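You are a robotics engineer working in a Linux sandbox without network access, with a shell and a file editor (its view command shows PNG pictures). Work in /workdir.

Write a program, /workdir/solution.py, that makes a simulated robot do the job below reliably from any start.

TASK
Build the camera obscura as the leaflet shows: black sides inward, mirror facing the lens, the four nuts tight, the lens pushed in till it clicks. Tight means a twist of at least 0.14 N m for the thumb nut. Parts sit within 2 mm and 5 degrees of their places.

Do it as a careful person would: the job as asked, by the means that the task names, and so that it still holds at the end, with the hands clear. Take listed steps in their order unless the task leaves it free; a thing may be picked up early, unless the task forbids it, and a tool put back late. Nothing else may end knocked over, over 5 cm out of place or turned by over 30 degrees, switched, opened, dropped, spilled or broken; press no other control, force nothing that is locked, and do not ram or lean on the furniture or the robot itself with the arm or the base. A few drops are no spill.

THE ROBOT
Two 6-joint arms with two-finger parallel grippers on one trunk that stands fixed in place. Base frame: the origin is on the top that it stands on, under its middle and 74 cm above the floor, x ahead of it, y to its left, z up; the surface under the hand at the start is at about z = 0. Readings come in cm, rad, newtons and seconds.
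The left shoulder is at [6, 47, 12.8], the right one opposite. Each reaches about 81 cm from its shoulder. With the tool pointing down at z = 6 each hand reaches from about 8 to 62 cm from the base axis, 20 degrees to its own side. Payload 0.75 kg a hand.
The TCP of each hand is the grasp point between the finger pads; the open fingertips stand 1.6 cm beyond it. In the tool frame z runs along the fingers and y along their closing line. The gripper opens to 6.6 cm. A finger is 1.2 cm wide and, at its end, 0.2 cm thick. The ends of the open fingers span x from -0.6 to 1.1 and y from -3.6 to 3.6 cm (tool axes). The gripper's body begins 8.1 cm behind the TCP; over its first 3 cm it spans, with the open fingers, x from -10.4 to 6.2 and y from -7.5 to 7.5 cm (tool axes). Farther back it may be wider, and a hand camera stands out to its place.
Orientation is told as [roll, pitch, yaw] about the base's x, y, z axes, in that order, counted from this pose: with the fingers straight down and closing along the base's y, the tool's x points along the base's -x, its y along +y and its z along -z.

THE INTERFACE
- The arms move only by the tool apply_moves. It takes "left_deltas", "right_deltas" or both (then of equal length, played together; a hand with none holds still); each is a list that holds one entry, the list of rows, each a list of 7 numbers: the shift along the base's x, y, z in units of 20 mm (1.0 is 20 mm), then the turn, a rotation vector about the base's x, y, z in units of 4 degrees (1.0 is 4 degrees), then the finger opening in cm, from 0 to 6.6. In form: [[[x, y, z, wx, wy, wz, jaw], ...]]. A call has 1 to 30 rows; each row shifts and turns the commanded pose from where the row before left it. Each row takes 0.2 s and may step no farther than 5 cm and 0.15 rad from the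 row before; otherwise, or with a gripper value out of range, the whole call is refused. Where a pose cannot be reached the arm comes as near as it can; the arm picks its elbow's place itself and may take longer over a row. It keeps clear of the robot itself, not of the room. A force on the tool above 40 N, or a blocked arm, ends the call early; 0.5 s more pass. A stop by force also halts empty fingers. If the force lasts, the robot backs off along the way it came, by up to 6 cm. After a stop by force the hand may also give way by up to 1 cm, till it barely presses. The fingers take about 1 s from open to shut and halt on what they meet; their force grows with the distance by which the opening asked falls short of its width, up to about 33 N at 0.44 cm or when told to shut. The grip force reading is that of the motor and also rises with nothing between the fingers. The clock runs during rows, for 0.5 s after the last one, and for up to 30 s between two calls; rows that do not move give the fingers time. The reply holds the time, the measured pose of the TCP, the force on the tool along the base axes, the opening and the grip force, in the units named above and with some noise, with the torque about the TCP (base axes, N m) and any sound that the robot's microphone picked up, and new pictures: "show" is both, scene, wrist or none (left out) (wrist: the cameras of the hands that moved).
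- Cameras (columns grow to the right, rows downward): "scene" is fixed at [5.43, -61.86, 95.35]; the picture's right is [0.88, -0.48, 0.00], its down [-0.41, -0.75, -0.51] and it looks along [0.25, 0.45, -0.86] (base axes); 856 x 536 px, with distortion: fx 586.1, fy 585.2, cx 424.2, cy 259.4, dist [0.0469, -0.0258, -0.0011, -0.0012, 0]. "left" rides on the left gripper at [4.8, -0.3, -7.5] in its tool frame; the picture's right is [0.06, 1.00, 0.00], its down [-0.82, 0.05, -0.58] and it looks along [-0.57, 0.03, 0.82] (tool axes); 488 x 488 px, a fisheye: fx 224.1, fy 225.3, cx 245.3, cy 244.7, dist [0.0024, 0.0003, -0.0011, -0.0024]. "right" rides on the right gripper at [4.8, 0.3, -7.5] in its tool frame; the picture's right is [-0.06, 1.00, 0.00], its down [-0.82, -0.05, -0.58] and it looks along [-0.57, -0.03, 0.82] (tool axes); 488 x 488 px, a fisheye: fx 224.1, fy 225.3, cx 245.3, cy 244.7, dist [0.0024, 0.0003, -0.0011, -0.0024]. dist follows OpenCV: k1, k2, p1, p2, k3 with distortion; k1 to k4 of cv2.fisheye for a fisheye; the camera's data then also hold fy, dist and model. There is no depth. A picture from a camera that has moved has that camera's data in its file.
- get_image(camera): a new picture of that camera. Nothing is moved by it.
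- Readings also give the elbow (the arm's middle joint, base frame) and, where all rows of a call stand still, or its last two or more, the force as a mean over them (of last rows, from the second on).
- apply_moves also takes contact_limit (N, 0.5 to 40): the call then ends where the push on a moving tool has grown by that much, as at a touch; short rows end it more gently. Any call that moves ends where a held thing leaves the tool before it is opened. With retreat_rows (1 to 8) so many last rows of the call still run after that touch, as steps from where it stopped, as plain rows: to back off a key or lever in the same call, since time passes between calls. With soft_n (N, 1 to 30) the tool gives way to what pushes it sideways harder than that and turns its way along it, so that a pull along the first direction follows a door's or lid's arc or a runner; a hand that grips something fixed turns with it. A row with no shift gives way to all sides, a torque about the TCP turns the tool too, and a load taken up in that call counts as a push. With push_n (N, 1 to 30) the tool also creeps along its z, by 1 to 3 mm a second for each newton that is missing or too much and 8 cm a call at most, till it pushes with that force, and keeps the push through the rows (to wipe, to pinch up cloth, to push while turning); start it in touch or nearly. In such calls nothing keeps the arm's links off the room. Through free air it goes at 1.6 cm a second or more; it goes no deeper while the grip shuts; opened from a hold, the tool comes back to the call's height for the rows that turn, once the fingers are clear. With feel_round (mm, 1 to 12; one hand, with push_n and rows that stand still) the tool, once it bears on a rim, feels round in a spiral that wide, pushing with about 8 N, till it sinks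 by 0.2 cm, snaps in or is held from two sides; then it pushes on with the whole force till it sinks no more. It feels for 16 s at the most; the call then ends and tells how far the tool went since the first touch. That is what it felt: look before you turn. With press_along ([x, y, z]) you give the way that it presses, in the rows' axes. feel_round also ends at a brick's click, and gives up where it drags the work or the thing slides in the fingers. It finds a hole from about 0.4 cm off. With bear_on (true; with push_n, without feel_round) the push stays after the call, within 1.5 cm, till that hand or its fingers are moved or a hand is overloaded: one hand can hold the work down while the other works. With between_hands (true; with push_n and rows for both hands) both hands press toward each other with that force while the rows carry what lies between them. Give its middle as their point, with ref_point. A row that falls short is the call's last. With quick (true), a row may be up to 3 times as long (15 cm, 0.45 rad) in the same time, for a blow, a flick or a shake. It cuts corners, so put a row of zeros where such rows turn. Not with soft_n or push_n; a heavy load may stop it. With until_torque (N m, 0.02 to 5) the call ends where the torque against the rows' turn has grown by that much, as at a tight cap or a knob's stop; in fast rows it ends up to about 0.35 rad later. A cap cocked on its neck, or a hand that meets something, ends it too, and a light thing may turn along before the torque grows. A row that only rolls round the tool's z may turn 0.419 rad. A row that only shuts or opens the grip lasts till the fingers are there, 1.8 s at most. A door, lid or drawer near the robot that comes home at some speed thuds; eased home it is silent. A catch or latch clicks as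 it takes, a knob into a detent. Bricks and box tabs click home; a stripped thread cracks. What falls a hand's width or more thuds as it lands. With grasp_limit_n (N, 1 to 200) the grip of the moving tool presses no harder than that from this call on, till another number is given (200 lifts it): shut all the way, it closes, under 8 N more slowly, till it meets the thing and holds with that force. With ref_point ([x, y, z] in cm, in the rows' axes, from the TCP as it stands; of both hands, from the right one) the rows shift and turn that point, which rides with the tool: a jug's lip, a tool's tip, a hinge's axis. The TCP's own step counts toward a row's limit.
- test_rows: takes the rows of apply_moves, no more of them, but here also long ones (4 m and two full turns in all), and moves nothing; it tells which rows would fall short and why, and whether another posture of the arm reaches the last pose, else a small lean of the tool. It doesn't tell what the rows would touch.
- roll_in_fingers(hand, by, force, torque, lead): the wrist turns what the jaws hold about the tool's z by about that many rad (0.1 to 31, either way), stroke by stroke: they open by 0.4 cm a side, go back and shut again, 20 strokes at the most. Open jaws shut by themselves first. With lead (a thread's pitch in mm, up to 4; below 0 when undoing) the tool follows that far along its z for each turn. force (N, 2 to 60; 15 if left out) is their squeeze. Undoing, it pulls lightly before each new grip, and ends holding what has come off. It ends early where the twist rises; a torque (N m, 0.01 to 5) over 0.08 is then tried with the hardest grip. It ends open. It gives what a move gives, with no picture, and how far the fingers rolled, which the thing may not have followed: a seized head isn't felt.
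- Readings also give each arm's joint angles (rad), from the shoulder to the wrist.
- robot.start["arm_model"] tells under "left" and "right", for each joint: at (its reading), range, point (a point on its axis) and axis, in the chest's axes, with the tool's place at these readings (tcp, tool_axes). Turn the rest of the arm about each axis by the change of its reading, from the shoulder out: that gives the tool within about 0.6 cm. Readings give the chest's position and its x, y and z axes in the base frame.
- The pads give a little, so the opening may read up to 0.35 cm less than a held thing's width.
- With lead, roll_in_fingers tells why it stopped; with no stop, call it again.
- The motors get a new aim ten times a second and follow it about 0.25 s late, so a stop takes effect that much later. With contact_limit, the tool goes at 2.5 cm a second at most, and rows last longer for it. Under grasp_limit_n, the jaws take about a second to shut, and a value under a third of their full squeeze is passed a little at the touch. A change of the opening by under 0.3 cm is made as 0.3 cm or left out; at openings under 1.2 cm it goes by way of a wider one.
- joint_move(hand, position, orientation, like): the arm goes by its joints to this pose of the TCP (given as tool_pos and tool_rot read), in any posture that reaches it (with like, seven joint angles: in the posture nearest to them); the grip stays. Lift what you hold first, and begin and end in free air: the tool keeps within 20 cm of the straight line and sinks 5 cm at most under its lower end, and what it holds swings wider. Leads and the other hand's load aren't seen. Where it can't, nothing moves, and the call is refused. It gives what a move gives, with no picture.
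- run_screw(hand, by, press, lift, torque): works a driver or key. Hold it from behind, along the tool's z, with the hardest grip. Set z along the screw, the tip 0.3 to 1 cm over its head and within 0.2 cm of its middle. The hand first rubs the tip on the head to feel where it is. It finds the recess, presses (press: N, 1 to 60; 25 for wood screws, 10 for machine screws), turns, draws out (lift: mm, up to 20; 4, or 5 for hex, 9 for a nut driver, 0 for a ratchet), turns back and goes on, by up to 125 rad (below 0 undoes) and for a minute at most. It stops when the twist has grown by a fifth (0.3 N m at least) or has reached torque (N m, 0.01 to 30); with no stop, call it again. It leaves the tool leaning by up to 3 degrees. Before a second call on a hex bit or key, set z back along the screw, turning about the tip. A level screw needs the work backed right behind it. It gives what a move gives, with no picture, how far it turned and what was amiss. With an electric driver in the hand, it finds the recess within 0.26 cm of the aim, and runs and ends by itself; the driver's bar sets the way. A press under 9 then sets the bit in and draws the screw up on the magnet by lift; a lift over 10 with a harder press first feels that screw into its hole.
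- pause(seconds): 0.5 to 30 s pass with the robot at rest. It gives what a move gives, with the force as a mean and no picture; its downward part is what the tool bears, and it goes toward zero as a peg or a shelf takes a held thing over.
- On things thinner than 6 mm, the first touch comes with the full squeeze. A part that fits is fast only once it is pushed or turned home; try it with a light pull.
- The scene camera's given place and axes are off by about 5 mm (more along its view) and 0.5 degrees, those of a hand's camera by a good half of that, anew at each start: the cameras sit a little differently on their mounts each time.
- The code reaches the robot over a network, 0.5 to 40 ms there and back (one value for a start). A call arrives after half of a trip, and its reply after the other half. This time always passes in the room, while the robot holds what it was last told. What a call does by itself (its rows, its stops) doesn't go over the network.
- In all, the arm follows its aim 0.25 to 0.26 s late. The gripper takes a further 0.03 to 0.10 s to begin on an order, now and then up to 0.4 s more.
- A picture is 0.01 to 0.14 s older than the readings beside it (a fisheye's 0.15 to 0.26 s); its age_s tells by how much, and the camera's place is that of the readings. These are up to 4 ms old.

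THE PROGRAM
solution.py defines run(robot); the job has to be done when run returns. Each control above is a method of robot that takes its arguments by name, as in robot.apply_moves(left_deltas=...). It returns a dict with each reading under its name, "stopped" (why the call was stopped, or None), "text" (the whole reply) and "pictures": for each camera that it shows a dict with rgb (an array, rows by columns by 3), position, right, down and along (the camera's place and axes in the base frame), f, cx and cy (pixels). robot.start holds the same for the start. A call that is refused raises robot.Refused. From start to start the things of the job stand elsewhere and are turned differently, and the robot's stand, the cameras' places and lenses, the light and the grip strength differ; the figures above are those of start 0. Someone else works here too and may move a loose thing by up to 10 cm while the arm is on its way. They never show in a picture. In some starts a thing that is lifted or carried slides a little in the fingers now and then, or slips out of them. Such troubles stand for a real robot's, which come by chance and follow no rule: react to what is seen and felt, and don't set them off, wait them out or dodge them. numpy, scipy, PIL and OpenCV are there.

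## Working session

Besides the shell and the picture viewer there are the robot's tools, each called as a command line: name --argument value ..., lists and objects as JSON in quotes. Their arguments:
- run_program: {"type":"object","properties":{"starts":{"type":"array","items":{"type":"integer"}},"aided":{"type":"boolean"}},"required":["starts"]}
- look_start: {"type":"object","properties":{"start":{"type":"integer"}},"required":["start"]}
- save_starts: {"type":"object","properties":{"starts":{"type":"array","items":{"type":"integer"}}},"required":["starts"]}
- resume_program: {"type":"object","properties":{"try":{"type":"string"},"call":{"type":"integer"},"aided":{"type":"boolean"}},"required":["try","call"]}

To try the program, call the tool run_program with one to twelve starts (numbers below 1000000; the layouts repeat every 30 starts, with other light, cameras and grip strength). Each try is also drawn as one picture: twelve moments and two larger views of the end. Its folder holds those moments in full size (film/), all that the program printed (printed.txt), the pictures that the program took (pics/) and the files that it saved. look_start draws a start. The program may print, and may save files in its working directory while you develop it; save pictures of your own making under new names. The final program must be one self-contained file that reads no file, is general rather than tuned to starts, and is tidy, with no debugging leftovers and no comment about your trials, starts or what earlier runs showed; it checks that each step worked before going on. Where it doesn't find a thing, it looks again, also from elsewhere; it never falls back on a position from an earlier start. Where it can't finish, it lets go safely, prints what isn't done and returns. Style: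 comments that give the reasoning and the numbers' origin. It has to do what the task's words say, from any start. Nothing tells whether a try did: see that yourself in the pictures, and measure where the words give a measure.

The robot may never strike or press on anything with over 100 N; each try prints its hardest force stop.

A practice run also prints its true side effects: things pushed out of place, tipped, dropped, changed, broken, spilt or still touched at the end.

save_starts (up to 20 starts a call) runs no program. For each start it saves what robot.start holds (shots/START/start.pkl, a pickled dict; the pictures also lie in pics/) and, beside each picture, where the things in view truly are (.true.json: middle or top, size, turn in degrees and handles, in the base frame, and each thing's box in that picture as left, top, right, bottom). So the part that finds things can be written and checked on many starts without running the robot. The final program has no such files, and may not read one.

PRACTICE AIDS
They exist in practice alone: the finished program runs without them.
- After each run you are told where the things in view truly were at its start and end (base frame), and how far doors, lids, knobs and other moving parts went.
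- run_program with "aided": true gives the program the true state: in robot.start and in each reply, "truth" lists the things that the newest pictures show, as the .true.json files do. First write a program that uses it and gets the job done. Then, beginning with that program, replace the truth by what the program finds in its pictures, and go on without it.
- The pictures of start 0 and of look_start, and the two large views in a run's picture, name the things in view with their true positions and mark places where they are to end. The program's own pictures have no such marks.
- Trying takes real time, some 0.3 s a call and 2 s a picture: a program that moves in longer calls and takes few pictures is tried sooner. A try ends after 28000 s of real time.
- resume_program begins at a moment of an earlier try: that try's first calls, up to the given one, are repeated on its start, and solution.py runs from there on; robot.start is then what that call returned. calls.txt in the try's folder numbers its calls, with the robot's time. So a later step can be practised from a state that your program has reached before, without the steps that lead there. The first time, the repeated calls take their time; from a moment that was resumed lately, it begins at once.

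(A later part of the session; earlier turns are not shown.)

```bash
cd /workdir; cat src/d_vision.py src/e_find.py
```

```text
from c_shapes import *

# ---------------------------------------------------------------- pictures


def cast(things, eye, rays):
    """What each ray meets first: its distance, the normal and stuff there, and which thing (-1: the table)."""
    depth, normals = np.full(len(rays), np.inf), np.tile([0, 0, 1.], (len(rays), 1))
    stuff, which = np.full(len(rays), TABLE), np.full(len(rays), -1)
    for number, thing in enumerate(things):
        way = thing.middle - eye
        slack = way @ way - thing.shape.radius ** 2
        some = np.nonzero(rays @ way > np.sqrt(slack))[0] if slack > 0 else np.arange(len(rays))
        if len(some):
            axes = thing.T[:3, :3]
            local_eye, local_rays = (eye - thing.T[:3, 3]) @ axes, rays[some] @ axes
            for solid in thing.shape.solids:
                distance, normal, kind = solid.hit(local_eye, local_rays)
                nearer = distance < depth[some]
                met = some[nearer]
                depth[met], normals[met], stuff[met], which[met] = distance[nearer], normal[nearer] @ axes.T, kind[nearer], number
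    return depth, normals, stuff, which


class View:
    """A hand camera's picture, placed by the arm's readings."""
    RIM = 240  # the fisheye's circle, in pixels

    def __init__(self, arm, picture, robot=()):
        self.arm, self.q, self.gap, self.slack, self.robot = arm, arm.q, arm.gap, np.zeros(6), robot
        self.focal, self.centre = np.array([picture["f"], picture["fy"]]), np.array([picture["cx"], picture["cy"]])
        self.bend, self.rgb = np.r_[picture["dist"][::-1], 1], picture["rgb"]
        # The table is the brightest large thing in sight; all colours are taken relative to it.
        some = self.rgb[:260:4, ::4].reshape(-1, 3).astype(np.float32)
        self.white = np.median(some[some.sum(1) >= np.percentile(some.sum(1), 70)], 0)
        self.fingers = Shape(*sum(fingers(self.gap), []), RAIL)
        self.place()

    def place(self):
        self.tool = self.arm.pose(self.q)
        self.T = self.tool @ self.arm.mount @ twist(self.slack)
        self.eye, self.hand = self.T[:3, 3], Thing(self.fingers, self.T @ inv(self.arm.mount))

    def pixels(self, points):
        """Of points in the camera's own axes."""
        radius = np.hypot(points[..., 0], points[..., 1]) + 1e-9
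        angle = np.arctan2(radius, points[..., 2])
        return points[..., :2] * (angle * np.polyval(self.bend, np.minimum(angle ** 2, 2)) / radius)[..., None] * self.focal + self.centre

    def project(self, points):
        return self.pixels(at(inv(self.T), points))

    def rays(self, pixels):
        plain = (pixels - self.centre) / self.focal
        angle = radius = norm(plain) + 1e-9
        for _ in range(2):
            angle = radius / np.polyval(self.bend, np.minimum(angle ** 2, 2))
        return np.c_[plain * (np.sin(angle) / radius)[:, None], np.cos(angle)] @ self.T[:3, :3].T

    def shows(self, pixels):
        return norm(pixels - 243.5) < self.RIM

    def edges(self, thing, others, step=3.):
        """Points on the thing's visible edges, with the change of colour expected across each."""
        to_camera = inv(self.T) @ thing.T
        middle = at(to_camera, thing.shape.middle)
        if np.arccos(middle[2] / norm(middle)) - thing.shape.radius / norm(middle) > 1.1:
            return None
        eye = at(inv(thing.T), self.eye)
        lines = np.vstack([solid.outline(eye) for solid in thing.shape.solids])
        ends = self.pixels(at(to_camera, lines))
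        points, ways = spread(lines, norm(ends[:, 1] - ends[:, 0]), step)
        pixels = self.pixels(at(to_camera, points))
        points, ways, pixels = [a[self.shows(pixels)] for a in (points, ways, pixels)]
        if len(points) < 8:
            return None
        across = unit(self.pixels(at(to_camera, points + .01 * ways)) - pixels)[:, ::-1] * [-1, 1]
        # Rays half a pixel to either side of each point tell what lies there, a third whether it is hidden.
        sight = at(thing.T, points) - self.eye
        rays = np.vstack([self.rays(pixels - across / 2), self.rays(pixels + across / 2), unit(sight)])
        scene = [thing, *[other for other in others if other is not thing], self.hand, *self.robot]
        depth, normals, stuff, which = [a.reshape(3, len(points), *a.shape[1:]) for a in cast(scene, self.eye, rays)]
        met = np.minimum(depth, 1e3)[..., None] * rays.reshape(3, -1, 3)
        crease = ((normals[0] * normals[1]).sum(1) < .8) | (np.abs(((met[0] - met[1]) * normals[0]).sum(1)) > .1)
        seen = (depth[2] > norm(sight) - .05) & (which[:2] == 0).any(0) & (crease | (stuff[0] != stuff[1]))
        seen &= ~((which[:2] > 0) & (depth[:2] < norm(sight) - 1)).any(0)
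        colour = TINT[stuff] * (.75 + .25 * normals[..., 2:])
        change = (colour[1] - colour[0]) * (stuff[:2] != ANY).all(0)[:, None]
        return Edges(self, thing, points[seen], across[seen], change[seen]) if seen.sum() >= 8 else None


class Edges:
    """Points on a thing's edges in one view, and where the picture really has them."""

    def __init__(self, view, thing, points, across, change):
        self.view, self.thing, self.points, self.across, self.change = view, thing, points, across, change
        self.strong = norm(change) > .2

    def in_camera(self):
        return at(inv(self.view.T) @ self.thing.T, self.points)

    def match(self, reach):
        """Looks across each edge, so many pixels far, for the expected change of colour."""
        pixels, steps = self.view.pixels(self.in_camera()), np.arange(-reach - 1.5, reach + 1.51, .5)
        line = pixels[:, None] + steps[:, None] * self.across[:, None]
        strip = (line[:, None] + np.array([-1, 0, 1])[:, None, None] * (self.across[:, ::-1] * [1, -1])[:, None, None])
        colours = cv2.remap(self.view.rgb, strip.reshape(len(line), -1, 2).astype(np.float32), None, cv2.INTER_LINEAR)
        colours = colours.reshape(len(line), 3, -1, 3).mean(1) / self.view.white
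        slope, steps = colours[:, 3:] - colours[:, :-3], (steps[3:] + steps[:-3]) / 2
        answer = np.where(self.strong[:, None], (slope * unit(self.change)[:, None]).sum(2), norm(slope))
        inner, half = answer[:, 1:-1], np.maximum(.35 * norm(self.change), .08)
        peaks = (inner >= answer[:, :-2]) & (inner > answer[:, 2:]) & (inner > .03)
        belief = np.where(peaks, inner / (np.abs(inner) + half[:, None]), 0)
        best, rows = (belief * np.exp(-.72 * (steps[1:-1] / reach) ** 2)).argmax(1), np.arange(len(line))
        a, b, c = [answer[rows, best + k] for k in range(3)]
        self.goal = (pixels * self.across).sum(1) + steps[best + 1] + .25 * (a - c) / np.minimum(a - 2 * b + c, -1e-6)
        self.belief = belief[rows, best]
        self.weight = self.belief * np.where(self.strong, 1, .4)

    def votes(self, frames):
        """For each of these frames of the thing: how many of the points would then lie on an edge of the picture."""
        to_camera = inv(self.view.T) @ frames
        points = self.points @ to_camera[:, :3, :3].transpose(0, 2, 1) + to_camera[:, None, :3, 3]
        pixels = self.view.pixels(points.astype(np.float32)).astype(np.float32)
        colour = cv2.GaussianBlur(self.view.rgb / self.view.white, (0, 0), .9)
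        slope = sum(cv2.remap(np.gradient(colour, axis=1 - k), pixels, None, cv2.INTER_LINEAR) * self.across[:, k, None] for k in range(2))
        answer = np.maximum((slope * unit(self.change)).sum(2) * self.strong, .6 * norm(slope))
        return (answer ** 2 / (answer ** 2 + .03 ** 2)).sum(1)

    def misses(self):
        return self.goal - (self.view.pixels(self.in_camera()) * self.across).sum(1)

    def equations(self, scale):
        """Normal equations for a shift and turn of the camera; points far off count little."""
        points = self.in_camera()
        level = (self.view.pixels(points + 1e-4 * np.r_[np.zeros((1, 3)), np.eye(3)][:, None]) * self.across).sum(2)
        slope, miss = (level[1:] - level[0]).T / 1e-4, self.goal - level[0]
        J = -np.c_[slope, np.cross(points, slope)]
        weighted = J.T * (self.weight / (1 + (miss / scale) ** 2))
        return weighted @ J, weighted @ miss

    def agreement(self):
        """For each point, from 0 to 1: how clearly the picture has an edge just there."""
        return np.minimum(self.belief / .45, 1) * np.exp(-.5 * (self.misses() / .8) ** 2)


def carried(T):
    """Takes a shift and turn in frame T's axes to the axes that T is given in."""
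    axes = T[:3, :3]
    return np.block([[axes, np.cross(T[:3, 3], axes.T).T], [np.zeros((3, 3)), axes]])


# How far one picture's camera may lie from where the calibrated arm puts it (cm, rad).
CAMERA_SLACK = np.repeat([.06, .15 * DEG], 3)


def adjust(views, loose, others, reaches, calibrate=False, shaky={}):
    """Moves things till their edges lie on the pictures' edges, searching ever less far.

    loose maps each thing to how far it may shift and turn along the axes of its pivot, shaky does the same for
    cameras. With calibrate, the arms' errors are found too. Gives the edges as last matched.
    """
    arms = list(dict.fromkeys(view.arm for view in views)) if calibrate else []
    shaky = dict.fromkeys(views, CAMERA_SLACK) if calibrate else shaky
    sizes = {**loose, **dict.fromkeys(arms, ERROR_SIZE), **shaky}
    ends = np.cumsum([len(size) for size in sizes.values()])
    index = {key: np.arange(end - len(sizes[key]), end) for key, end in zip(sizes, ends)}
    stiffness, guess = 1 / np.square(np.concatenate(list(sizes.values()))), {thing: thing.T for thing in loose}
    owner = {member: thing for thing in loose for member in thing.members}
    x = np.concatenate([np.zeros(6 * len(loose)), *[arm.error for arm in arms], *[view.slack for view in shaky]])
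    for number, reach in enumerate(reaches):
        if number % 2 == 0:
            found = [view.edges(member, [*owner, *others]) for view in views for member in owner]
            found = [edges for edges in found if edges]
            levers = {view: np.array([untwist(inv(view.tool @ view.arm.mount) @ view.arm.pose(view.q, view.arm.error + nudge)
                                              @ view.arm.mount) for nudge in 1e-5 * np.eye(len(ERROR_SIZE))]).T / 1e-5
                      for view in views if calibrate}
        for edges in found:
            edges.match(reach)
        for scale in np.maximum(reach * np.array([.6, .3, .15]), .5):
            H, g = np.diag(stiffness), -stiffness * x
            for edges in found:
                view, thing, (A, b) = edges.view, owner[edges.thing], edges.equations(scale)
                M, where = -carried(inv(view.T) @ thing.T @ thing.pivot), index[thing]
                if calibrate:
                    M, where = np.c_[M, levers[view]], np.r_[where, index[view.arm]]
                if view in shaky:
                    M, where = np.c_[M, np.eye(6)], np.r_[where, index[view]]
                H[np.ix_(where, where)] += M.T @ A @ M
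                g[where] += M.T @ b
            x = x + np.linalg.solve(H, g)
            for thing in loose:
                thing.put(guess[thing] @ thing.pivot @ twist(x[index[thing]]) @ inv(thing.pivot))
            for arm in arms:
                arm.error = x[index[arm]]
            for view in shaky:
                view.slack = x[index[view]]
                view.place()
    return found


def agreement(found):
    """The share of the clear edges that the pictures confirm."""
    marks = np.concatenate([[0], *[edges.agreement()[edges.strong] for edges in found]])
    return marks.sum() / (len(marks) + 4)


def centre_camera(arm, views):
    """The camera sits a few millimetres off its given place; the fingers in its pictures tell by how much."""
    corrections = []
    for view in views:
        blades = fingers(view.gap)[0]
        for blade in blades:
            blade.lines = blade.lines[[4, 5, 8, 10]]  # the tip's and the two long edges that are sharp
        model, view.hand = Thing(Shape(*blades), view.tool), Thing(Shape(RAIL), view.tool)
        fit = agreement(adjust([view], {model: np.repeat([.3, .003], 3)}, [], (14, 10, 6, 4, 2, 1.5)))
        corrections.append((fit, untwist(inv(model.T) @ view.tool)))
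    best = sorted(corrections, key=lambda pair: -pair[0])[:5]
    arm.mount = twist(np.median([six for _, six in best], 0)) @ arm.mount
    for view in views:
        view.place()
from d_vision import *

# ---------------------------------------------------------------- finding things

CELL = .5  # the search grid, cm
COARSE = np.stack(np.meshgrid(*[np.arange(1., 488, 3)] * 2), -1).reshape(-1, 2)  # every third pixel
EDGE = ANY + 1
# How well what is seen (columns: table, wood, brass, black, pale, an edge) suits what is expected (rows).
SUITS = np.array([[1, 0, 0, 0, .6, 0], [0, 1, .5, .5, 0, 0], [0, .4, 1, .2, 0, 0], [0, .3, .1, 1, 0, 0], [.4, 0, 0, 0, 1, 0],
                  [0, 1, .5, 1, 0, 0], [.7, .6, .8, .7, .8, 0], [0, 0, 0, 0, 0, 1]], np.float32)
ON_TABLE = np.array([3, 3, .03, .002, .002, .5])  # how far a thing on the table may shift and turn in a fit
IN_STAND = np.array([3, 3, .05, .03, .004, .5])  # a panel can lean in its slot


def ramp(value, low, high):
    return np.clip((value - low) / (high - low), 0, 1)


def stuff_seen(view):
    """For each pixel, how much it looks like table, wood, brass, black, pale glass and an edge."""
    def hues(colour):
        return np.log(colour[..., 0] / colour[..., 1]), np.log(colour[..., 1] / colour[..., 2]), colour[..., 1]

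    colour = (cv2.GaussianBlur(view.rgb.astype(np.float32), (0, 0), .6) + 4) / (view.white + 4)
    # The lamps differ in colour, so the table's own tint is followed across the picture.
    red, yellow, light = hues(colour[::8, ::8])
    plain = ((np.abs(red) < .1) & (np.abs(yellow) < .2) & (light > .6)).astype(np.float32)
    tint = (cv2.GaussianBlur(colour[::8, ::8] * plain[..., None], (0, 0), 6) + .01) / (cv2.GaussianBlur(plain, (0, 0), 6) + .01)[..., None]
    red, yellow, light = hues(colour / cv2.resize(tint, colour.shape[:2]))
    brass = ramp(yellow - red, .08, .25) * ramp(yellow, .15, .3)
    wood = ramp(red, .08, .18) * (1 - brass)
    black = ramp(light, .48, .33) * (1 - brass - wood)
    pale = ramp(yellow, -.04, -.1) * ramp(light, .7, .85) * (1 - brass - wood)
    edge = ramp(cv2.morphologyEx(np.log(light), cv2.MORPH_GRADIENT, np.ones((5, 5))), .12, .4)
    return np.stack([1 - wood - brass - black - pale, wood, brass, black, pale, edge], -1)


def apart(a, b):
    return norm(a.middle - b.middle) > (5 if a.name == b.name == "stand" else 1.5) and clearance([a], [b], 0) > -.3


class Search:
    """Finds things in a few views. What is found, or known beforehand, is left out of later searches."""

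    def __init__(self, views, known):
        self.views, self.known = views, []
        self.stuff = {view: (stuff_seen(view) * 255).astype(np.uint8) for view in views}
        self.rays = {view: view.rays(COARSE).astype(np.float32) for view in views}
        self.unexplained = {view: view.shows(COARSE) for view in views}
        for view in views:
            self.hide(view, [view.hand, *view.robot])
        self.add(*known)

    def hide(self, view, things):
        covered = (cast(things, view.eye, self.rays[view])[3] >= 0).reshape(163, 163).astype(np.uint8)
        self.unexplained[view] &= cv2.dilate(covered, np.ones((3, 3))).ravel() == 0

    def add(self, *things):
        self.known += things
        for view in self.views:
            self.hide(view, things)

    def layer(self, xs, ys, z):
        """For each stuff, how well the points at this height suit it, over all views that see them."""
        points = np.stack(np.broadcast_arrays(xs[None], ys[:, None], z), -1).astype(np.float32)
        total = np.tile(np.float32([.12, .03, .03, .03, .03, .03]), (*points.shape[:2], 1))
        for view in self.views:
            near = (30 / norm(points - view.eye)) ** 2
            some = near > .25
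            pixels = np.clip(view.project(points[some]) + .5, 0, 487).astype(int)
            weight = near[some] * self.unexplained[view][pixels[:, 1] // 3 * 163 + pixels[:, 0] // 3] / 255
            total[some] += self.stuff[view][pixels[:, 1], pixels[:, 0]] * weight[:, None]
        return (total / total[..., :5].sum(2, keepdims=True)) @ SUITS.T

    def guesses(self, kind, middle, half, count):
        """The likeliest places and turns for a thing of this kind in that rectangle, from slices through its shape."""
        pad = kind.pad
        xs, ys = [np.arange(-int(h / CELL) - pad, int(h / CELL) + pad + 1) * CELL + m for m, h in zip(middle, half)]
        score = np.zeros((len(kind.yaws), len(ys), len(xs)), np.float32)
        for z, stencils in kind.stencils.items():
            suits = cv2.split(self.layer(xs, ys, z))
            for number, stuff, stencil in stencils:
                score[number] += cv2.filter2D(suits[stuff], -1, stencil)
        score, found = score[:, pad:-pad, pad:-pad], []
        for _ in range(count):
            k, j, i = np.unravel_index(score.argmax(), score.shape)
            found.append((score[k, j, i], flat(xs[pad + i], ys[pad + j], kind.yaws[k])))
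            score[np.abs(wrap(kind.yaws - kind.yaws[k])) < .4, max(j - 4, 0):j + 5, max(i - 4, 0):i + 5] = 0
        return found

    def cover(self, thing, view):
        """Over the unexplained pixels that the thing would cover: their number, how they suit it, and how the table."""
        _, _, stuff, which = cast([thing], view.eye, self.rays[view])
        some = (which == 0) & self.unexplained[view]
        x, y = COARSE[some].astype(int).T
        seen = self.stuff[view][y, x] / 255
        return np.array([some.sum(), (seen * SUITS[stuff[some]]).sum(), seen[:, TABLE].sum()])

    def judge(self, part):
        """Fits a guess to the edges in its best views. Gives how well it then suits them (0 to 1), and how much it explains."""
        covers = {view: self.cover(part, view)[0] for view in self.views if norm(part.middle - view.eye) < 55}
        views = [view for view in sorted(covers, key=covers.get)[-6:] if covers[view] > 8]
        edges = adjust(views, {part: part.kind.play}, self.known + part.support(), (6, 4, 2.5, 1.5))
        count, suited, bare = sum([self.cover(part, view) for view in views], np.array([1, 0, 0]))
        part.marks = agreement(edges), suited / count  # dev
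        return (2 * agreement(edges) + suited / count) / 3, suited - bare

    def find(self, kinds, middle, half, tipped=False):
        """One part for each entry of kinds, as far as they show. Kinds that look alike compete for what is seen."""
        judged, found, wanted = [], [], [kind.name for kind in kinds]
        poses = [pose for kind in dict.fromkeys(kinds) for pose in [kind] + TIPPED[kind.name] * tipped]
        for kind in poses:
            for score, T in self.guesses(kind, middle, half, kind.tries * wanted.count(kind.name) + 2):
                parts = [Part(kind, T @ about(2, turned) @ kind.rest) for turned in kind.turns if score > .45]
                judged += [(*self.judge(part), part) for part in parts]
                for part in parts: part.score = score  # dev
        for mark, _, part in sorted(judged, key=lambda entry: -entry[0] * (entry[1] if len(poses) > 1 else 1)):
            whole = [part, *part.support()]
            if mark > .55 and part.name in wanted and all(apart(thing, other) for thing in whole for other in self.known):
                found.append(part)
                wanted.remove(part.name)
                self.add(*whole)
        self.judged = judged  # dev
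        return found

    def riddles(self, count, fixed):
        """The places on the table that look least like bare table, though nothing known is there."""
        xs, ys = [np.arange(m - h + 2, m + h - 2, CELL) for m, h in zip(TABLE_MIDDLE, TABLE_HALF)]
        points = np.stack(np.broadcast_arrays(xs[None], ys[:, None], .7), -1)
        odd = 1 - self.layer(xs, ys, .7)[..., TABLE]
        for thing in self.known + fixed:
            odd[thing.shape.distance(at(inv(thing.T), points.reshape(-1, 3))).reshape(odd.shape) < 1.5] = 0
        odd, found = cv2.GaussianBlur(odd, (0, 0), 1.5), []
        for _ in range(count):
            found.append(points[np.unravel_index(odd.argmax(), odd.shape)] + [0, 0, 2])
            odd[norm(points[..., :2] - found[-1][:2]) < 9] = 0
        return found


class Part(Thing):
    def __init__(self, kind, T):
        super().__init__(kind.shape, T, kind.name)
        self.become(kind, T)

    def become(self, kind, T):
        """It now lies at T, in the pose of that kind."""
        self.kind, self.T, self.pivot = kind, T, frame(axes=kind.rest[:3, :3].T)

    def support(self):
        """The stand or cradle that it comes in."""
        return [Thing(self.kind.stand, flat(*self.T[:2, 3], yaw_of(self.T)), "stand")] if self.kind.stand else []


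class Kind:
    """A kind of part in one pose: its shape, the heights at which slices tell it best, and the turn after which these look the same.

    turns are those that only its edges or faces tell apart; height is where it rests in its stand.
    """

    def __init__(self, name, shape, slices, period=360, turns=(0,), count=1, stand=None, height=0, play=ON_TABLE, tries=4,
                 edges=False, tipped=None):
        self.name, self.shape, self.slices, self.turns, self.count = name, shape, slices, np.multiply(turns, DEG), count
        self.stand, self.rest, self.play, self.tries, self.edges = stand, shift(z=height), play, tries, edges
        if tipped is not None:
            self.rest = shift(*-at(tipped, shape.middle)[:2], -lowest(Thing(shape, tipped))) @ tipped
        self.yaws = np.arange(0, period, min(30, 5 * max(1, round(12 / shape.radius)))) * DEG
        self.pad = int((norm(at(self.rest, shape.skin)[:, :2]).max() + 2.2) / CELL)

    def stencils(self):
        """For each slice, turn and stuff: where that stuff belongs. The part, its upper edges and the table round it count alike."""
        grid = np.stack(np.meshgrid(*[np.arange(-self.pad, self.pad + 1) * CELL] * 2), -1).reshape(-1, 2)
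        wires = self.shape.skin[self.shape.distance(self.shape.skin + .1 * self.rest[2, :3]) > .03]
        stencils = {z: [] for z in self.slices}
        for number, yaw in enumerate(self.yaws):
            masks = []
            for z in self.slices:
                points = at(inv(about(2, yaw) @ self.rest), np.c_[grid, np.full(len(grid), z)])
                distance, stuff = np.full(len(grid), np.inf), np.full(len(grid), -1)
                for solid in self.shape.solids:
                    gap = solid.distance(points)
                    distance, stuff = np.minimum(distance, gap), np.where(gap < .1, np.ravel(solid.stuff)[0], stuff)
                stuff[(distance > .6) & (distance < 1.7)] = TABLE
                if self.edges:
                    stuff[norm(points[:, None] - wires).min(1) < .36] = EDGE
                masks += [(z, one, stuff == one) for one in np.unique(stuff[stuff >= 0])]
            groups = [one if one in (TABLE, EDGE) else WOOD for _, one, _ in masks]
            for (z, one, mask), group in zip(masks, groups):
                total = len(set(groups)) * sum(other.sum() for (_, _, other), its in zip(masks, groups) if its == group)
                stencils[z].append((number, one, (mask / total).reshape(2 * self.pad + 1, -1).astype(np.float32)))
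        return stencils


PANELS = dict(period=180, turns=(0, 180), stand=STAND, height=.8, play=IN_STAND, tries=3, edges=True)
KINDS = {kind.name: kind for kind in (
    Kind("base", BASE, (FLOOR,)),
    Kind("top plate", PLATE, (.75,), period=180, turns=(0, 180), tries=2),
    Kind("side panel", SIDE, (7.3, 8.35), count=2, **PANELS),
    Kind("lens board", BOARD, (7.3, 8.35), **PANELS),
    Kind("end panel", END, (7.3, 8.35), **PANELS),
    Kind("hood", HOOD, (1.8, 4.8)),
    Kind("mirror block", MIRROR, (.85, 2.6, 4.4, 6.1), tries=6, edges=True),
    Kind("lens", LENS, (2.55, 3.55), stand=CRADLE, height=2.55, play=np.array([3, 3, .05, .001, .005, .5]), tries=8),
    Kind("screen", SCREEN, (.75,), period=90),
    Kind("post", POST, (2, 7.5), period=90, count=4),
    Kind("nut", NUT, (.8,), period=1, count=4, tries=2))}
QUARTER = np.pi / 2
# The other poses in which a part can lie on the table, once it has fallen or been put down.
TIPPED = {name: [] for name in KINDS} | {
    "post": [Kind("post", POST, (2.1,), 180, (0, 180), tipped=about(1, QUARTER) @ about(2, roll)) for roll in (0, 2 * QUARTER)],
    "mirror block": [Kind("mirror block", MIRROR, slices, edges=True, tipped=tipped) for slices, tipped in (
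        ((2.7, 5.3), about(0, QUARTER)), ((2.7, 5.3), about(0, -QUARTER)), ((.85, 2.6, 4.4), about(1, QUARTER)),
        ((.85, 2.2, 3.6), about(1, -135.5 * DEG)))],
    "nut": [Kind("nut", NUT, (1, 1.6), 180, tipped=about(0, QUARTER))],
    "lens": [Kind("lens", LENS, (2, 4.6), 1, tipped=about(1, QUARTER)), Kind("lens", LENS, (2, 3.4), 1, tipped=about(1, -QUARTER)),
             Kind("lens", LENS, (1.9, 2.9), tries=8, tipped=about(1, 2 * DEG))]}
PRINT = Kind("leaflet", DRAWINGS, DRAWN_AT)
PRINT.yaws = np.arange(-20, 21, 2) * DEG  # it faces the robot
# Large, clear things are sought first; each line's kinds are sought together.
FAMILIES = [["base"], ["top plate"], ["hood"], ["lens"], ["post"], ["side panel", "lens board", "end panel"], ["screen"], ["mirror block"], ["nut"]]
TABLE_MIDDLE, TABLE_HALF = (32, 0), (39.5, 70)


def sight_base(view):
    """The base as this one picture shows it, in the camera's own axes, however wrongly that is placed; or None."""
    kind = KINDS["base"]
    # Within about 40 degrees of straight down, the camera's unknown tilt hardly changes how the base looks.
    score, T = Search([view], []).guesses(kind, view.eye[:2], (26, 26), 1)[0]
    fits = []
    for half_turn in (EYE, about(2, np.pi)) if score > .66 else ():
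        base = Part(kind, T @ half_turn)
        edges = adjust([view], {base: np.array([2, 2, 2, .08, .08, .1])}, [], (12, 9, 6, 4, 2.5, 1.5))
        if edges and edges[0].strong.sum() > 200 and agreement(edges) > .55:
            fits.append((agreement(edges), inv(view.T) @ base.T))
    return max(fits, key=lambda fit: fit[0], default=(0, None))[1]


def calibrate(views, sightings):
    """Finds the arms' errors that make all sightings of the base agree, and gives the base."""
    def alike(A, B):
        return norm(offset(A, B)[:3]) < 7 and norm(offset(A, B)[3:]) < 15 * DEG

    frames = [view.T @ T for view, T in sightings.items()]
    usual = max(frames, key=lambda A: sum(alike(A, B) for B in frames))
    base = Part(KINDS["base"], flat(*usual[:2, 3], yaw_of(usual)))
    good = [view for view, T in zip(sightings, frames) if alike(T, usual)]
    for view in good:  # each camera starts where it sees the base rightly; the fit shares that out among the joints
        view.slack = untwist(twist(view.slack) @ inv(view.T) @ base.T @ inv(sightings[view]))
        view.place()
    adjust(good, {base: ON_TABLE}, [], (6, 4, 3, 2, 1.5), calibrate=True)
    for view in views:
        view.place()
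    return base
```

```bash
cd /workdir; cat src/f_rig.py src/g_survey.py
```

```text
from e_find import *

# ---------------------------------------------------------------- moving


class Trouble(Exception):
    """A step did not work."""


class Lost(Trouble):
    """A part is not where it was thought to be."""

    def __init__(self, part):
        super().__init__("the " + part.name + " is lost")
        self.part = part


FINE = np.array([.6, 1.5, .8, 1.5, 1.5, 2]) * 1e-3  # a joint this near its goal is left alone (about 0.4 mm each)
HOME = np.array([0, -.35, 1.75, 0, 1.74, 0])  # the hand 28 cm ahead of its shoulder, pointing down from 28 cm
STRAIGHT = np.arctan2(ELBOW_OUT, UPPER_ARM)  # the elbow's reading when the arm is stretched


def strain(q):
    """How awkward a posture is: 0 when easy, infinite when too near a joint's end or full stretch."""
    if q is None or (q < LOW + .07).any() or (q > HIGH - .07).any() or q[2] < STRAIGHT + 20 * DEG or q[4] < .3:
        return np.inf
    return (max(0, STRAIGHT + 50 * DEG - q[2]) / (15 * DEG)) ** 2 + (max(0, abs(q[3]) - .9) / .5) ** 2


def raised(q, height):
    """The posture with the wrist that much higher, drawn in as far as reach demands."""
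    T = links(q)[2]
    wrist = T[:3, 3] - HAND * T[:3, 2]
    top = wrist[2] + height
    radius = min(norm(wrist[:2]), np.sqrt(max(max(norm(wrist), 57) ** 2 - top ** 2, 100)))
    higher = joint_angles(shift(*(unit(wrist[:2]) * radius - wrist[:2]), height) @ T)
    if higher is None:
        return q
    higher[5] = q[5] + wrap(higher[5] - q[5])
    return np.clip(higher, LOW + .07, HIGH - .07)


def detour(start, goal, free):
    """Grows random trees of free moves from both ends, upward and toward the drawn-in posture, till they meet."""
    trees, dice = ([[start]], [[goal]]), np.random.default_rng(0)
    for side in (0, 1) * 150:
        chain = trees[side][dice.integers(len(trees[side]))]
        via = raised(chain[-1], dice.uniform(0, 8))
        via = via + dice.uniform(0, 1) ** 2 * (HOME - via) * [.3, 1, 1, 1, 1, 0] + dice.normal(0, [.1, .04, .06, .06, .06, .3])
        if (via > LOW + .07).all() and (via < HIGH - .07).all() and strain(via) < np.inf and free([chain[-1], via]):
            trees[side].append(chain + [via])
            other = min(trees[1 - side], key=lambda other: norm((other[-1] - via) * [3, 3, 2, 1, 1, .5]))
            if free([via, other[-1]]):
                way = (chain + [via] + other[::-1])[::1 - 2 * side]
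                for k in range(len(way) - 2, 0, -1):
                    if free([way[k - 1], way[k + 1]]):
                        del way[k]
                return way
    return None


class Rig:
    """The robot with its two arms, and the things that it has to keep clear of."""

    def __init__(self, robot):
        self.robot, self.reply, self.things = robot, robot.start, []
        self.floor = ROD_TOP  # till all things are found, the hands stay above the tallest
        self.left, self.right = self.arms = [Arm(name, robot.start) for name in ("left", "right")]
        self.fixed = [Thing(MAST, EYE, "mast"), Thing(POLE, EYE, "mast"), *[Thing(ARM_FOOT, shift(*arm.shoulder[:2]), "foot") for arm in self.arms]]

    def other(self, arm):
        return self.right if arm is self.left else self.left

    def call(self, control, **arguments):
        self.reply = getattr(self.robot, control)(**arguments)
        for arm in self.arms:
            arm.note(self.reply)
        return self.reply

    def send(self, aims, still=0, show="none", **options):
        """Takes each arm's motors through its list of aims. False if the call was stopped."""
        rows = {arm: arm.rows(path) for arm, path in aims.items()}
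        count = max(map(len, rows.values())) + still
        rows = {arm: (some + [[0] * 6 + [arm.jaw]] * count)[:count] for arm, some in rows.items()}
        for first in range(0, count, 30):
            deltas = {arm.name + "_deltas": [some[first:first + 30]] for arm, some in rows.items()}
            reply = self.call("apply_moves", show=show if first + 30 >= count else "none", **deltas, **options)
            if reply["stopped"] or "out of reach" in reply["text"]:
                print("   stop:", reply["stopped"], [line[:150] for line in reply["text"].split("\n") if "reach" in line])  # dev
                for arm in aims:
                    arm.aim = arm.q + droop(arm.q)
                if "left the tool" in reply["text"]:  # the fingers need time to show whether they are empty
                    self.call("pause", seconds=1.5)
                    self.check_grips()
                return False
        for arm, path in aims.items():
            arm.aim = path[-1] if len(path) else arm.aim
        self.check_grips()
        return True

    def check_grips(self):
        for arm in self.arms:
            if arm.load and arm.gap < .4 * arm.width:
                part, arm.load = arm.load, None
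                part.T = arm.pose() @ arm.hold
                raise Lost(part)

    def follow(self, paths, free=True, **options):
        """Moves along joint paths, each aim leading its joint by what friction holds back.

        The aim drifts a little with every row. In free air it is therefore reckoned anew from where the joints stop,
        and a joint that falls short after turning back shows that its dead zone is wider than thought.
        """
        before, aims, ways = {arm: arm.q for arm in paths}, {}, {}
        for arm, path in paths.items():
            ways[arm] = np.clip(np.diff([arm.q, *path], axis=0) * len(path) / FINE / 1.5, -1, 1)
            ways[arm] *= np.abs(ways[arm]) > .66
            aims[arm] = path + ways[arm] * arm.stick(path[-1])
        done = self.send(aims, **options)
        for arm, path in paths.items():
            way, short = ways[arm][-1], path[-1] - arm.q
            sliding = (np.abs(arm.q - before[arm]) > FINE) & (np.abs(way) == 1) & done & free
            if len(path) < 4:
                arm.play = np.maximum(arm.play + .12 * sliding * (way == -arm.heading) * np.clip(short * way, -.008, .008), .001)
            arm.heading = np.where(sliding, way, arm.heading * (way == 0))
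            if done and free:
                lead = arm.stick(arm.q)
                arm.aim = np.where(sliding, arm.aim - short * (1 if len(path) > 1 else .6), np.clip(arm.aim, arm.q - lead, arm.q + lead))
        return done

    def line(self, arm, T, step=1.5):
        """Joint angles along the straight way to a pose."""
        start = arm.pose()
        way = offset(start, T)
        count = int(max(norm(way[:3]) / step, norm(way[3:]) / .1)) + 1
        path = [arm.angles(moved(start, way * (k + 1) / count)) for k in range(count)]
        if any(q is None or (q < LOW).any() or (q > HIGH).any() or abs(q[5] - arm.q[5]) > 2 for q in path):
            raise Trouble("a straight move is out of reach")

    def glide(self, arm, T, step=1.5, **options):
        return self.follow({arm: self.line(arm, T, step)}, **options)

    def approach(self, arm, T, point, spare=.006, **options):
        """A short move to pose T. If the shoulder, by far the stickiest joint, would turn by less than spare, it
        rests, and the other joints bring this point of the tool to its place."""
        path = self.line(arm, T)
        if len(path) == 1 and abs(path[0, 1] - arm.q[1]) < spare:
            joints, weight, here = [0, 2, 3, 4, 5], np.repeat([1, 6], 3), arm.pose() @ shift(*point)
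            levers = np.array([offset(here, arm.pose(arm.q + step) @ shift(*point)) for step in 1e-5 * np.eye(6)[joints]]) / 1e-5
            change = np.linalg.lstsq((levers * weight).T, offset(here, T @ shift(*point)) * weight, rcond=.02)[0]
            path = np.array([arm.q + np.insert(change, 1, 0)])
        return self.follow({arm: path}, **options)

    def settle(self, arm, T, within=.1, point=(0, 0, 0), rounds=8):
        """Corrects in free air till that point of the tool is so near its place; in height twice as much is let pass."""
        for _ in range(rounds):
            miss = (at(arm.pose(), point) - at(T, point)) * [1, 1, .5]
            if norm(miss) < within and norm(offset(arm.pose(), T)[3:]) < .4 * DEG + within / 20:
                return True
            self.approach(arm, T, point)
        return False

    def levers(self, arm, hold, ways, joints=(0, 3, 4, 5), weight=(1, 1, .3, 3, 3, 10)):
        """The turns of these joints, by default waist and wrist, that shift and turn the frame that the tool holds in these ways."""
        steps, here = np.eye(6)[list(joints)], inv(arm.pose() @ hold)
        levers = np.array([untwist(here @ arm.pose(arm.q + step) @ hold) for step in 1e-5 * steps]) / 1e-5
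        return np.multiply(ways, weight) @ np.linalg.pinv(levers * weight) @ steps

    def stroke(self, arm, hold, ways, path=None, **options):
        """Takes the frame that the tool holds through small shifts and turns, a row each.
        Shoulder and elbow are too sticky for that; they may follow a path of their own."""
        aims = (arm.q if path is None else path) + self.levers(arm, hold, ways, **options)
        return self.send({arm: aims + np.sign(np.diff([arm.q, *aims], axis=0).round(5)) * arm.stick(arm.q)}, 1)

    def relax(self, arm):
        """Aims the motors at where the joints are, after a control that has moved their aim by itself."""
        before = arm.q
        self.call("joint_move", hand=arm.name, position=self.reply[arm.name + "_tool_pos"],
                  orientation=self.reply[arm.name + "_tool_rot"], like=self.reply[arm.name + "_joint angles"])
        arm.aim = before + droop(before)

    def grip(self, arm, opening, still=1, **options):
        arm.jaw = opening
        return self.send({arm: []}, still, **options)

    def body(self, arm, q, gap=None):
        """The hand and what it holds."""
        tool = arm.pose(q)
        held = [Thing(arm.load.shape, tool @ arm.hold, arm.load.name)] if arm.load else []
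        return hand_parts(tool, arm.gap if gap is None else gap) + held

    def robot_parts(self, arm):
        """What this arm's hand and camera have to reckon with of the robot."""
        other = self.other(arm)
        return self.fixed + arm_parts(other, other.q) + self.body(other, other.q)

    def room(self, arm, q, far=4.):
        """How far the hand, its load and the forearm are from everything in this posture."""
        body, (upper, fore) = self.body(arm, q), arm_parts(arm, q)
        obstacles = self.things + self.robot_parts(arm)
        far = clearance(body, obstacles + [upper], min(far, min(map(lowest, body)) - self.floor))
        return clearance([fore], obstacles, far)

    def sweep(self, arm, postures, pace=1.):
        """Joint angles, row by row, straight through these postures: 3.5 cm or 0.12 rad a row at most."""
        path = []
        for a, b in zip(postures, postures[1:]):
            poses = [links(q)[2] for q in np.linspace(a, b, 7)]
            ways = np.array([offset(*pair) for pair in zip(poses, poses[1:])]) * 6 / pace
            path += list(np.linspace(a, b, int(max(norm(ways[:, :3]).max() / 3.5, norm(ways[:, 3:]).max() / .12)) + 2)[1:])

    def route(self, arm, goal):
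        """A way to this posture that keeps 2.5 cm from things, or as far as its nearer end allows."""
        start = arm.q
        ends = [(links(q)[2][:3, 3], self.room(arm, q, 2.5)) for q in (start, goal)]

        def clear(q):
            need = min(2.5, *[room - .15 + .15 * norm(links(q)[2][:3, 3] - place) for place, room in ends])
            return self.room(arm, q, need) >= need

        def free(way):
            path = self.sweep(arm, way)
            return all(clear(q) for q in path[::2]) and all(clear(q) for q in path[1::2])

        ways = [[start, goal], *[[start, raised(start, h), raised(goal, h), goal] for h in (4, 8, 13, 19)]]
        way = next(filter(free, ways), None) or detour(start, goal, free)
        if way is None:
            raise Trouble("no clear way for the " + arm.name + " arm")
        return self.sweep(arm, way, .8 if arm.load else 1)

    def travel(self, arm, goal, **options):
        for _ in range(3):  # on a long way the aim may drift out of reach
            if self.follow({arm: self.route(arm, goal)}, **options):
                return
            if self.reply["stopped"]:
                break
        raise Trouble("the " + arm.name + " arm was stopped on its way")

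    def park(self, arm):
        if np.abs(arm.q - HOME)[:5].max() > .2:
            self.travel(arm, np.r_[HOME[:5], arm.q[5]])

    def view(self, arm):
        """The view in the last reply."""
        robot = [part for part in self.robot_parts(arm) if part.name not in KINDS]
        return View(arm, self.reply["pictures"][arm.name], robot + arm_parts(arm, arm.q)[:1])

    def snap(self, arm):
        self.send({arm: []}, 1, "wrist")
        return self.view(arm)

    def vantage(self, arm, point, distance, yaw):
        """An easy, clear posture with that point in the open part of the picture, the hand turned about so."""
        outward, choices = unit(np.r_[point[:2] - arm.shoulder[:2], 0]), []
        for lean, extra in itertools.product((0, 12, 24, 36, 48), (0, .3, -.3)):
            axes = turn(np.cross(outward, [0, 0, 1]) * lean * DEG) @ (about(2, yaw + extra) @ DOWN)[:3, :3]
            eye = point - distance * axes @ unit(np.array([-.08, 0, 1]))
            q = arm.angles(frame(eye - axes @ arm.mount[:3, 3], axes))
            choices.append((strain(q) + (lean / 25) ** 2 + abs(extra), q))
        for cost, q in sorted(choices, key=lambda choice: choice[0]):
            if cost < np.inf and self.room(arm, q) >= 3:
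                return q
        return None

    def look_at(self, arm, point, distance, roll=0.):
        """A list with a view of that point, or an empty one if the arm cannot get there."""
        q = self.vantage(arm, point, distance, np.arctan2(*(point - arm.shoulder)[1::-1]) - roll)
        try:
            return [] if q is None else [self.look_from(arm, q)]
        except Trouble:
            return []

    def look_from(self, arm, q):
        # A picture is up to 0.26 s old, so the hand rests for two rows first.
        self.travel(arm, q, still=2, show="wrist")
        return self.view(arm)
from f_rig import *

# ---------------------------------------------------------------- the survey

# Where the left hand looks from at first (the right one mirrors it): x, y, z, then yaw and two leans in degrees.
# All lie above the parts and short of the leaflet. The turns vary widely so that each joint's error shows.
SWEEP = [(4, 22, 24, -20, 0, 0), (17, 11, 24, -110, 0, 10), (26, -1, 24, -60, -20, 0), (35, 5, 24, 20, -10, 18),
         (33, 14, 21, -120, 10, -15), (41, 25, 24, -80, 0, -15), (28, 26, 27, -20, -10, 10), (16, 24, 24, 30, 5, -10),
         (24, 35, 24, -15, -5, 0), (36, 41, 23, -60, -10, -10), (31, 54, 25, 30, 10, 5)]
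FAR = [(55, 27), (52, 52)]  # looked at once the leaflet's place is known


class Surveyor(Rig):
    def sweep_views(self, extra):
        """One hand sweeps outward while the other sweeps inward."""
        def posture(arm, x, y, z, yaw, pitch, roll):
            return arm.angles(flat(x, arm.side * y, arm.side * (yaw + extra) * DEG, z) @ DOWN @ about(1, pitch * DEG) @ about(0, arm.side * roll * DEG))

        self.park(self.right)
        views = []
        for places in zip(SWEEP, SWEEP[::-1]):
            self.follow({arm: self.sweep(arm, [arm.q, posture(arm, *place)]) for arm, place in zip(self.arms, places)}, still=2, show="wrist")
            views += [self.view(arm) for arm in self.arms]
        return views

    def find_base(self):
        """Finds the base and the leaflet, and with the base a first calibration of the arms. Gives all views taken."""
        def sight(views):
            return {view: seen for view in views for seen in [sight_base(view)] if seen is not None}

        for extra in (0, 35):
            views = self.sweep_views(extra)
            for arm in self.arms:
                centre_camera(arm, [view for view in views if view.arm is arm])
            sightings = sight(views)
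            if sightings:
                break
        else:
            raise Trouble("the base is nowhere to be seen")
        self.base = calibrate(views, sightings)
        self.things = [self.base, self.find_leaflet(views)]
        for arm in (self.right, self.left):
            self.park(self.other(arm))
            for roll in np.array([130, 60, -60, -130, 0]) * DEG * np.sign(arm.q[5]):
                if sum(view.arm is arm for view in sightings) < 6:
                    more = self.look_at(arm, at(self.base.T, (0, 0, 2)), 28, roll)
                    views += more
                    sightings.update(sight(more))
            for x, y in FAR:
                views += self.look_at(arm, np.array([x, arm.side * y, 0]), 30)
        self.base = calibrate(views, sightings)
        self.things = [self.base, self.find_leaflet(views)]
        return views

    def find_leaflet(self, views):
        return Thing(LEAFLET, Search(views, [self.base]).guesses(PRINT, (53, 0), (18, 40), 1)[0][1], "leaflet")

    def parts(self, name=None):
        return [thing for thing in self.things if isinstance(thing, Part) and name in (None, thing.name)]

    def missing(self, names):
        return [KINDS[name] for name in names for _ in range(KINDS[name].count - len(self.parts(name)))]

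    def seek(self, views, calibrate=False):
        """Finds the parts that are missing. What the views leave unexplained is looked at again, from nearer and from other sides."""
        lacking, looks, self.floor = None, 0, ROD_TOP
        while lacking != []:
            search = Search(views, self.things)
            tipped = not calibrate or lacking is not None
            found = [part for family in FAMILIES for part in search.find(self.missing(family), TABLE_MIDDLE, TABLE_HALF, tipped)]
            self.things = search.known
            lacking = self.missing(KINDS)
            if calibrate:
                loose = {part: part.kind.play for part in self.parts()}
                adjust(views, loose, [thing for thing in self.things if thing not in loose], (4, 3, 2, 1.5), calibrate=True)
            print("seek", looks, len(views), "missing", [kind.name[:6] for kind in lacking])  # dev
            if lacking and not found:  # otherwise the better calibration may be enough
                if looks == 3:
                    raise Trouble("not found: " + ", ".join(kind.name for kind in lacking))
                looks += 1
                for point in search.riddles(min(len(lacking), 3) + looks, self.fixed):
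                    views = views + self.look_round(point, 24, np.array([-90, 10]) + 40 * looks)
        self.floor = 0

    def look_round(self, point, distance, rolls):
        """Views of that point from the nearer hand."""
        arm = self.left if point[1] > 0 else self.right
        self.park(self.other(arm))
        return [view for roll in rolls for view in self.look_at(arm, point, distance, roll * DEG)]
```

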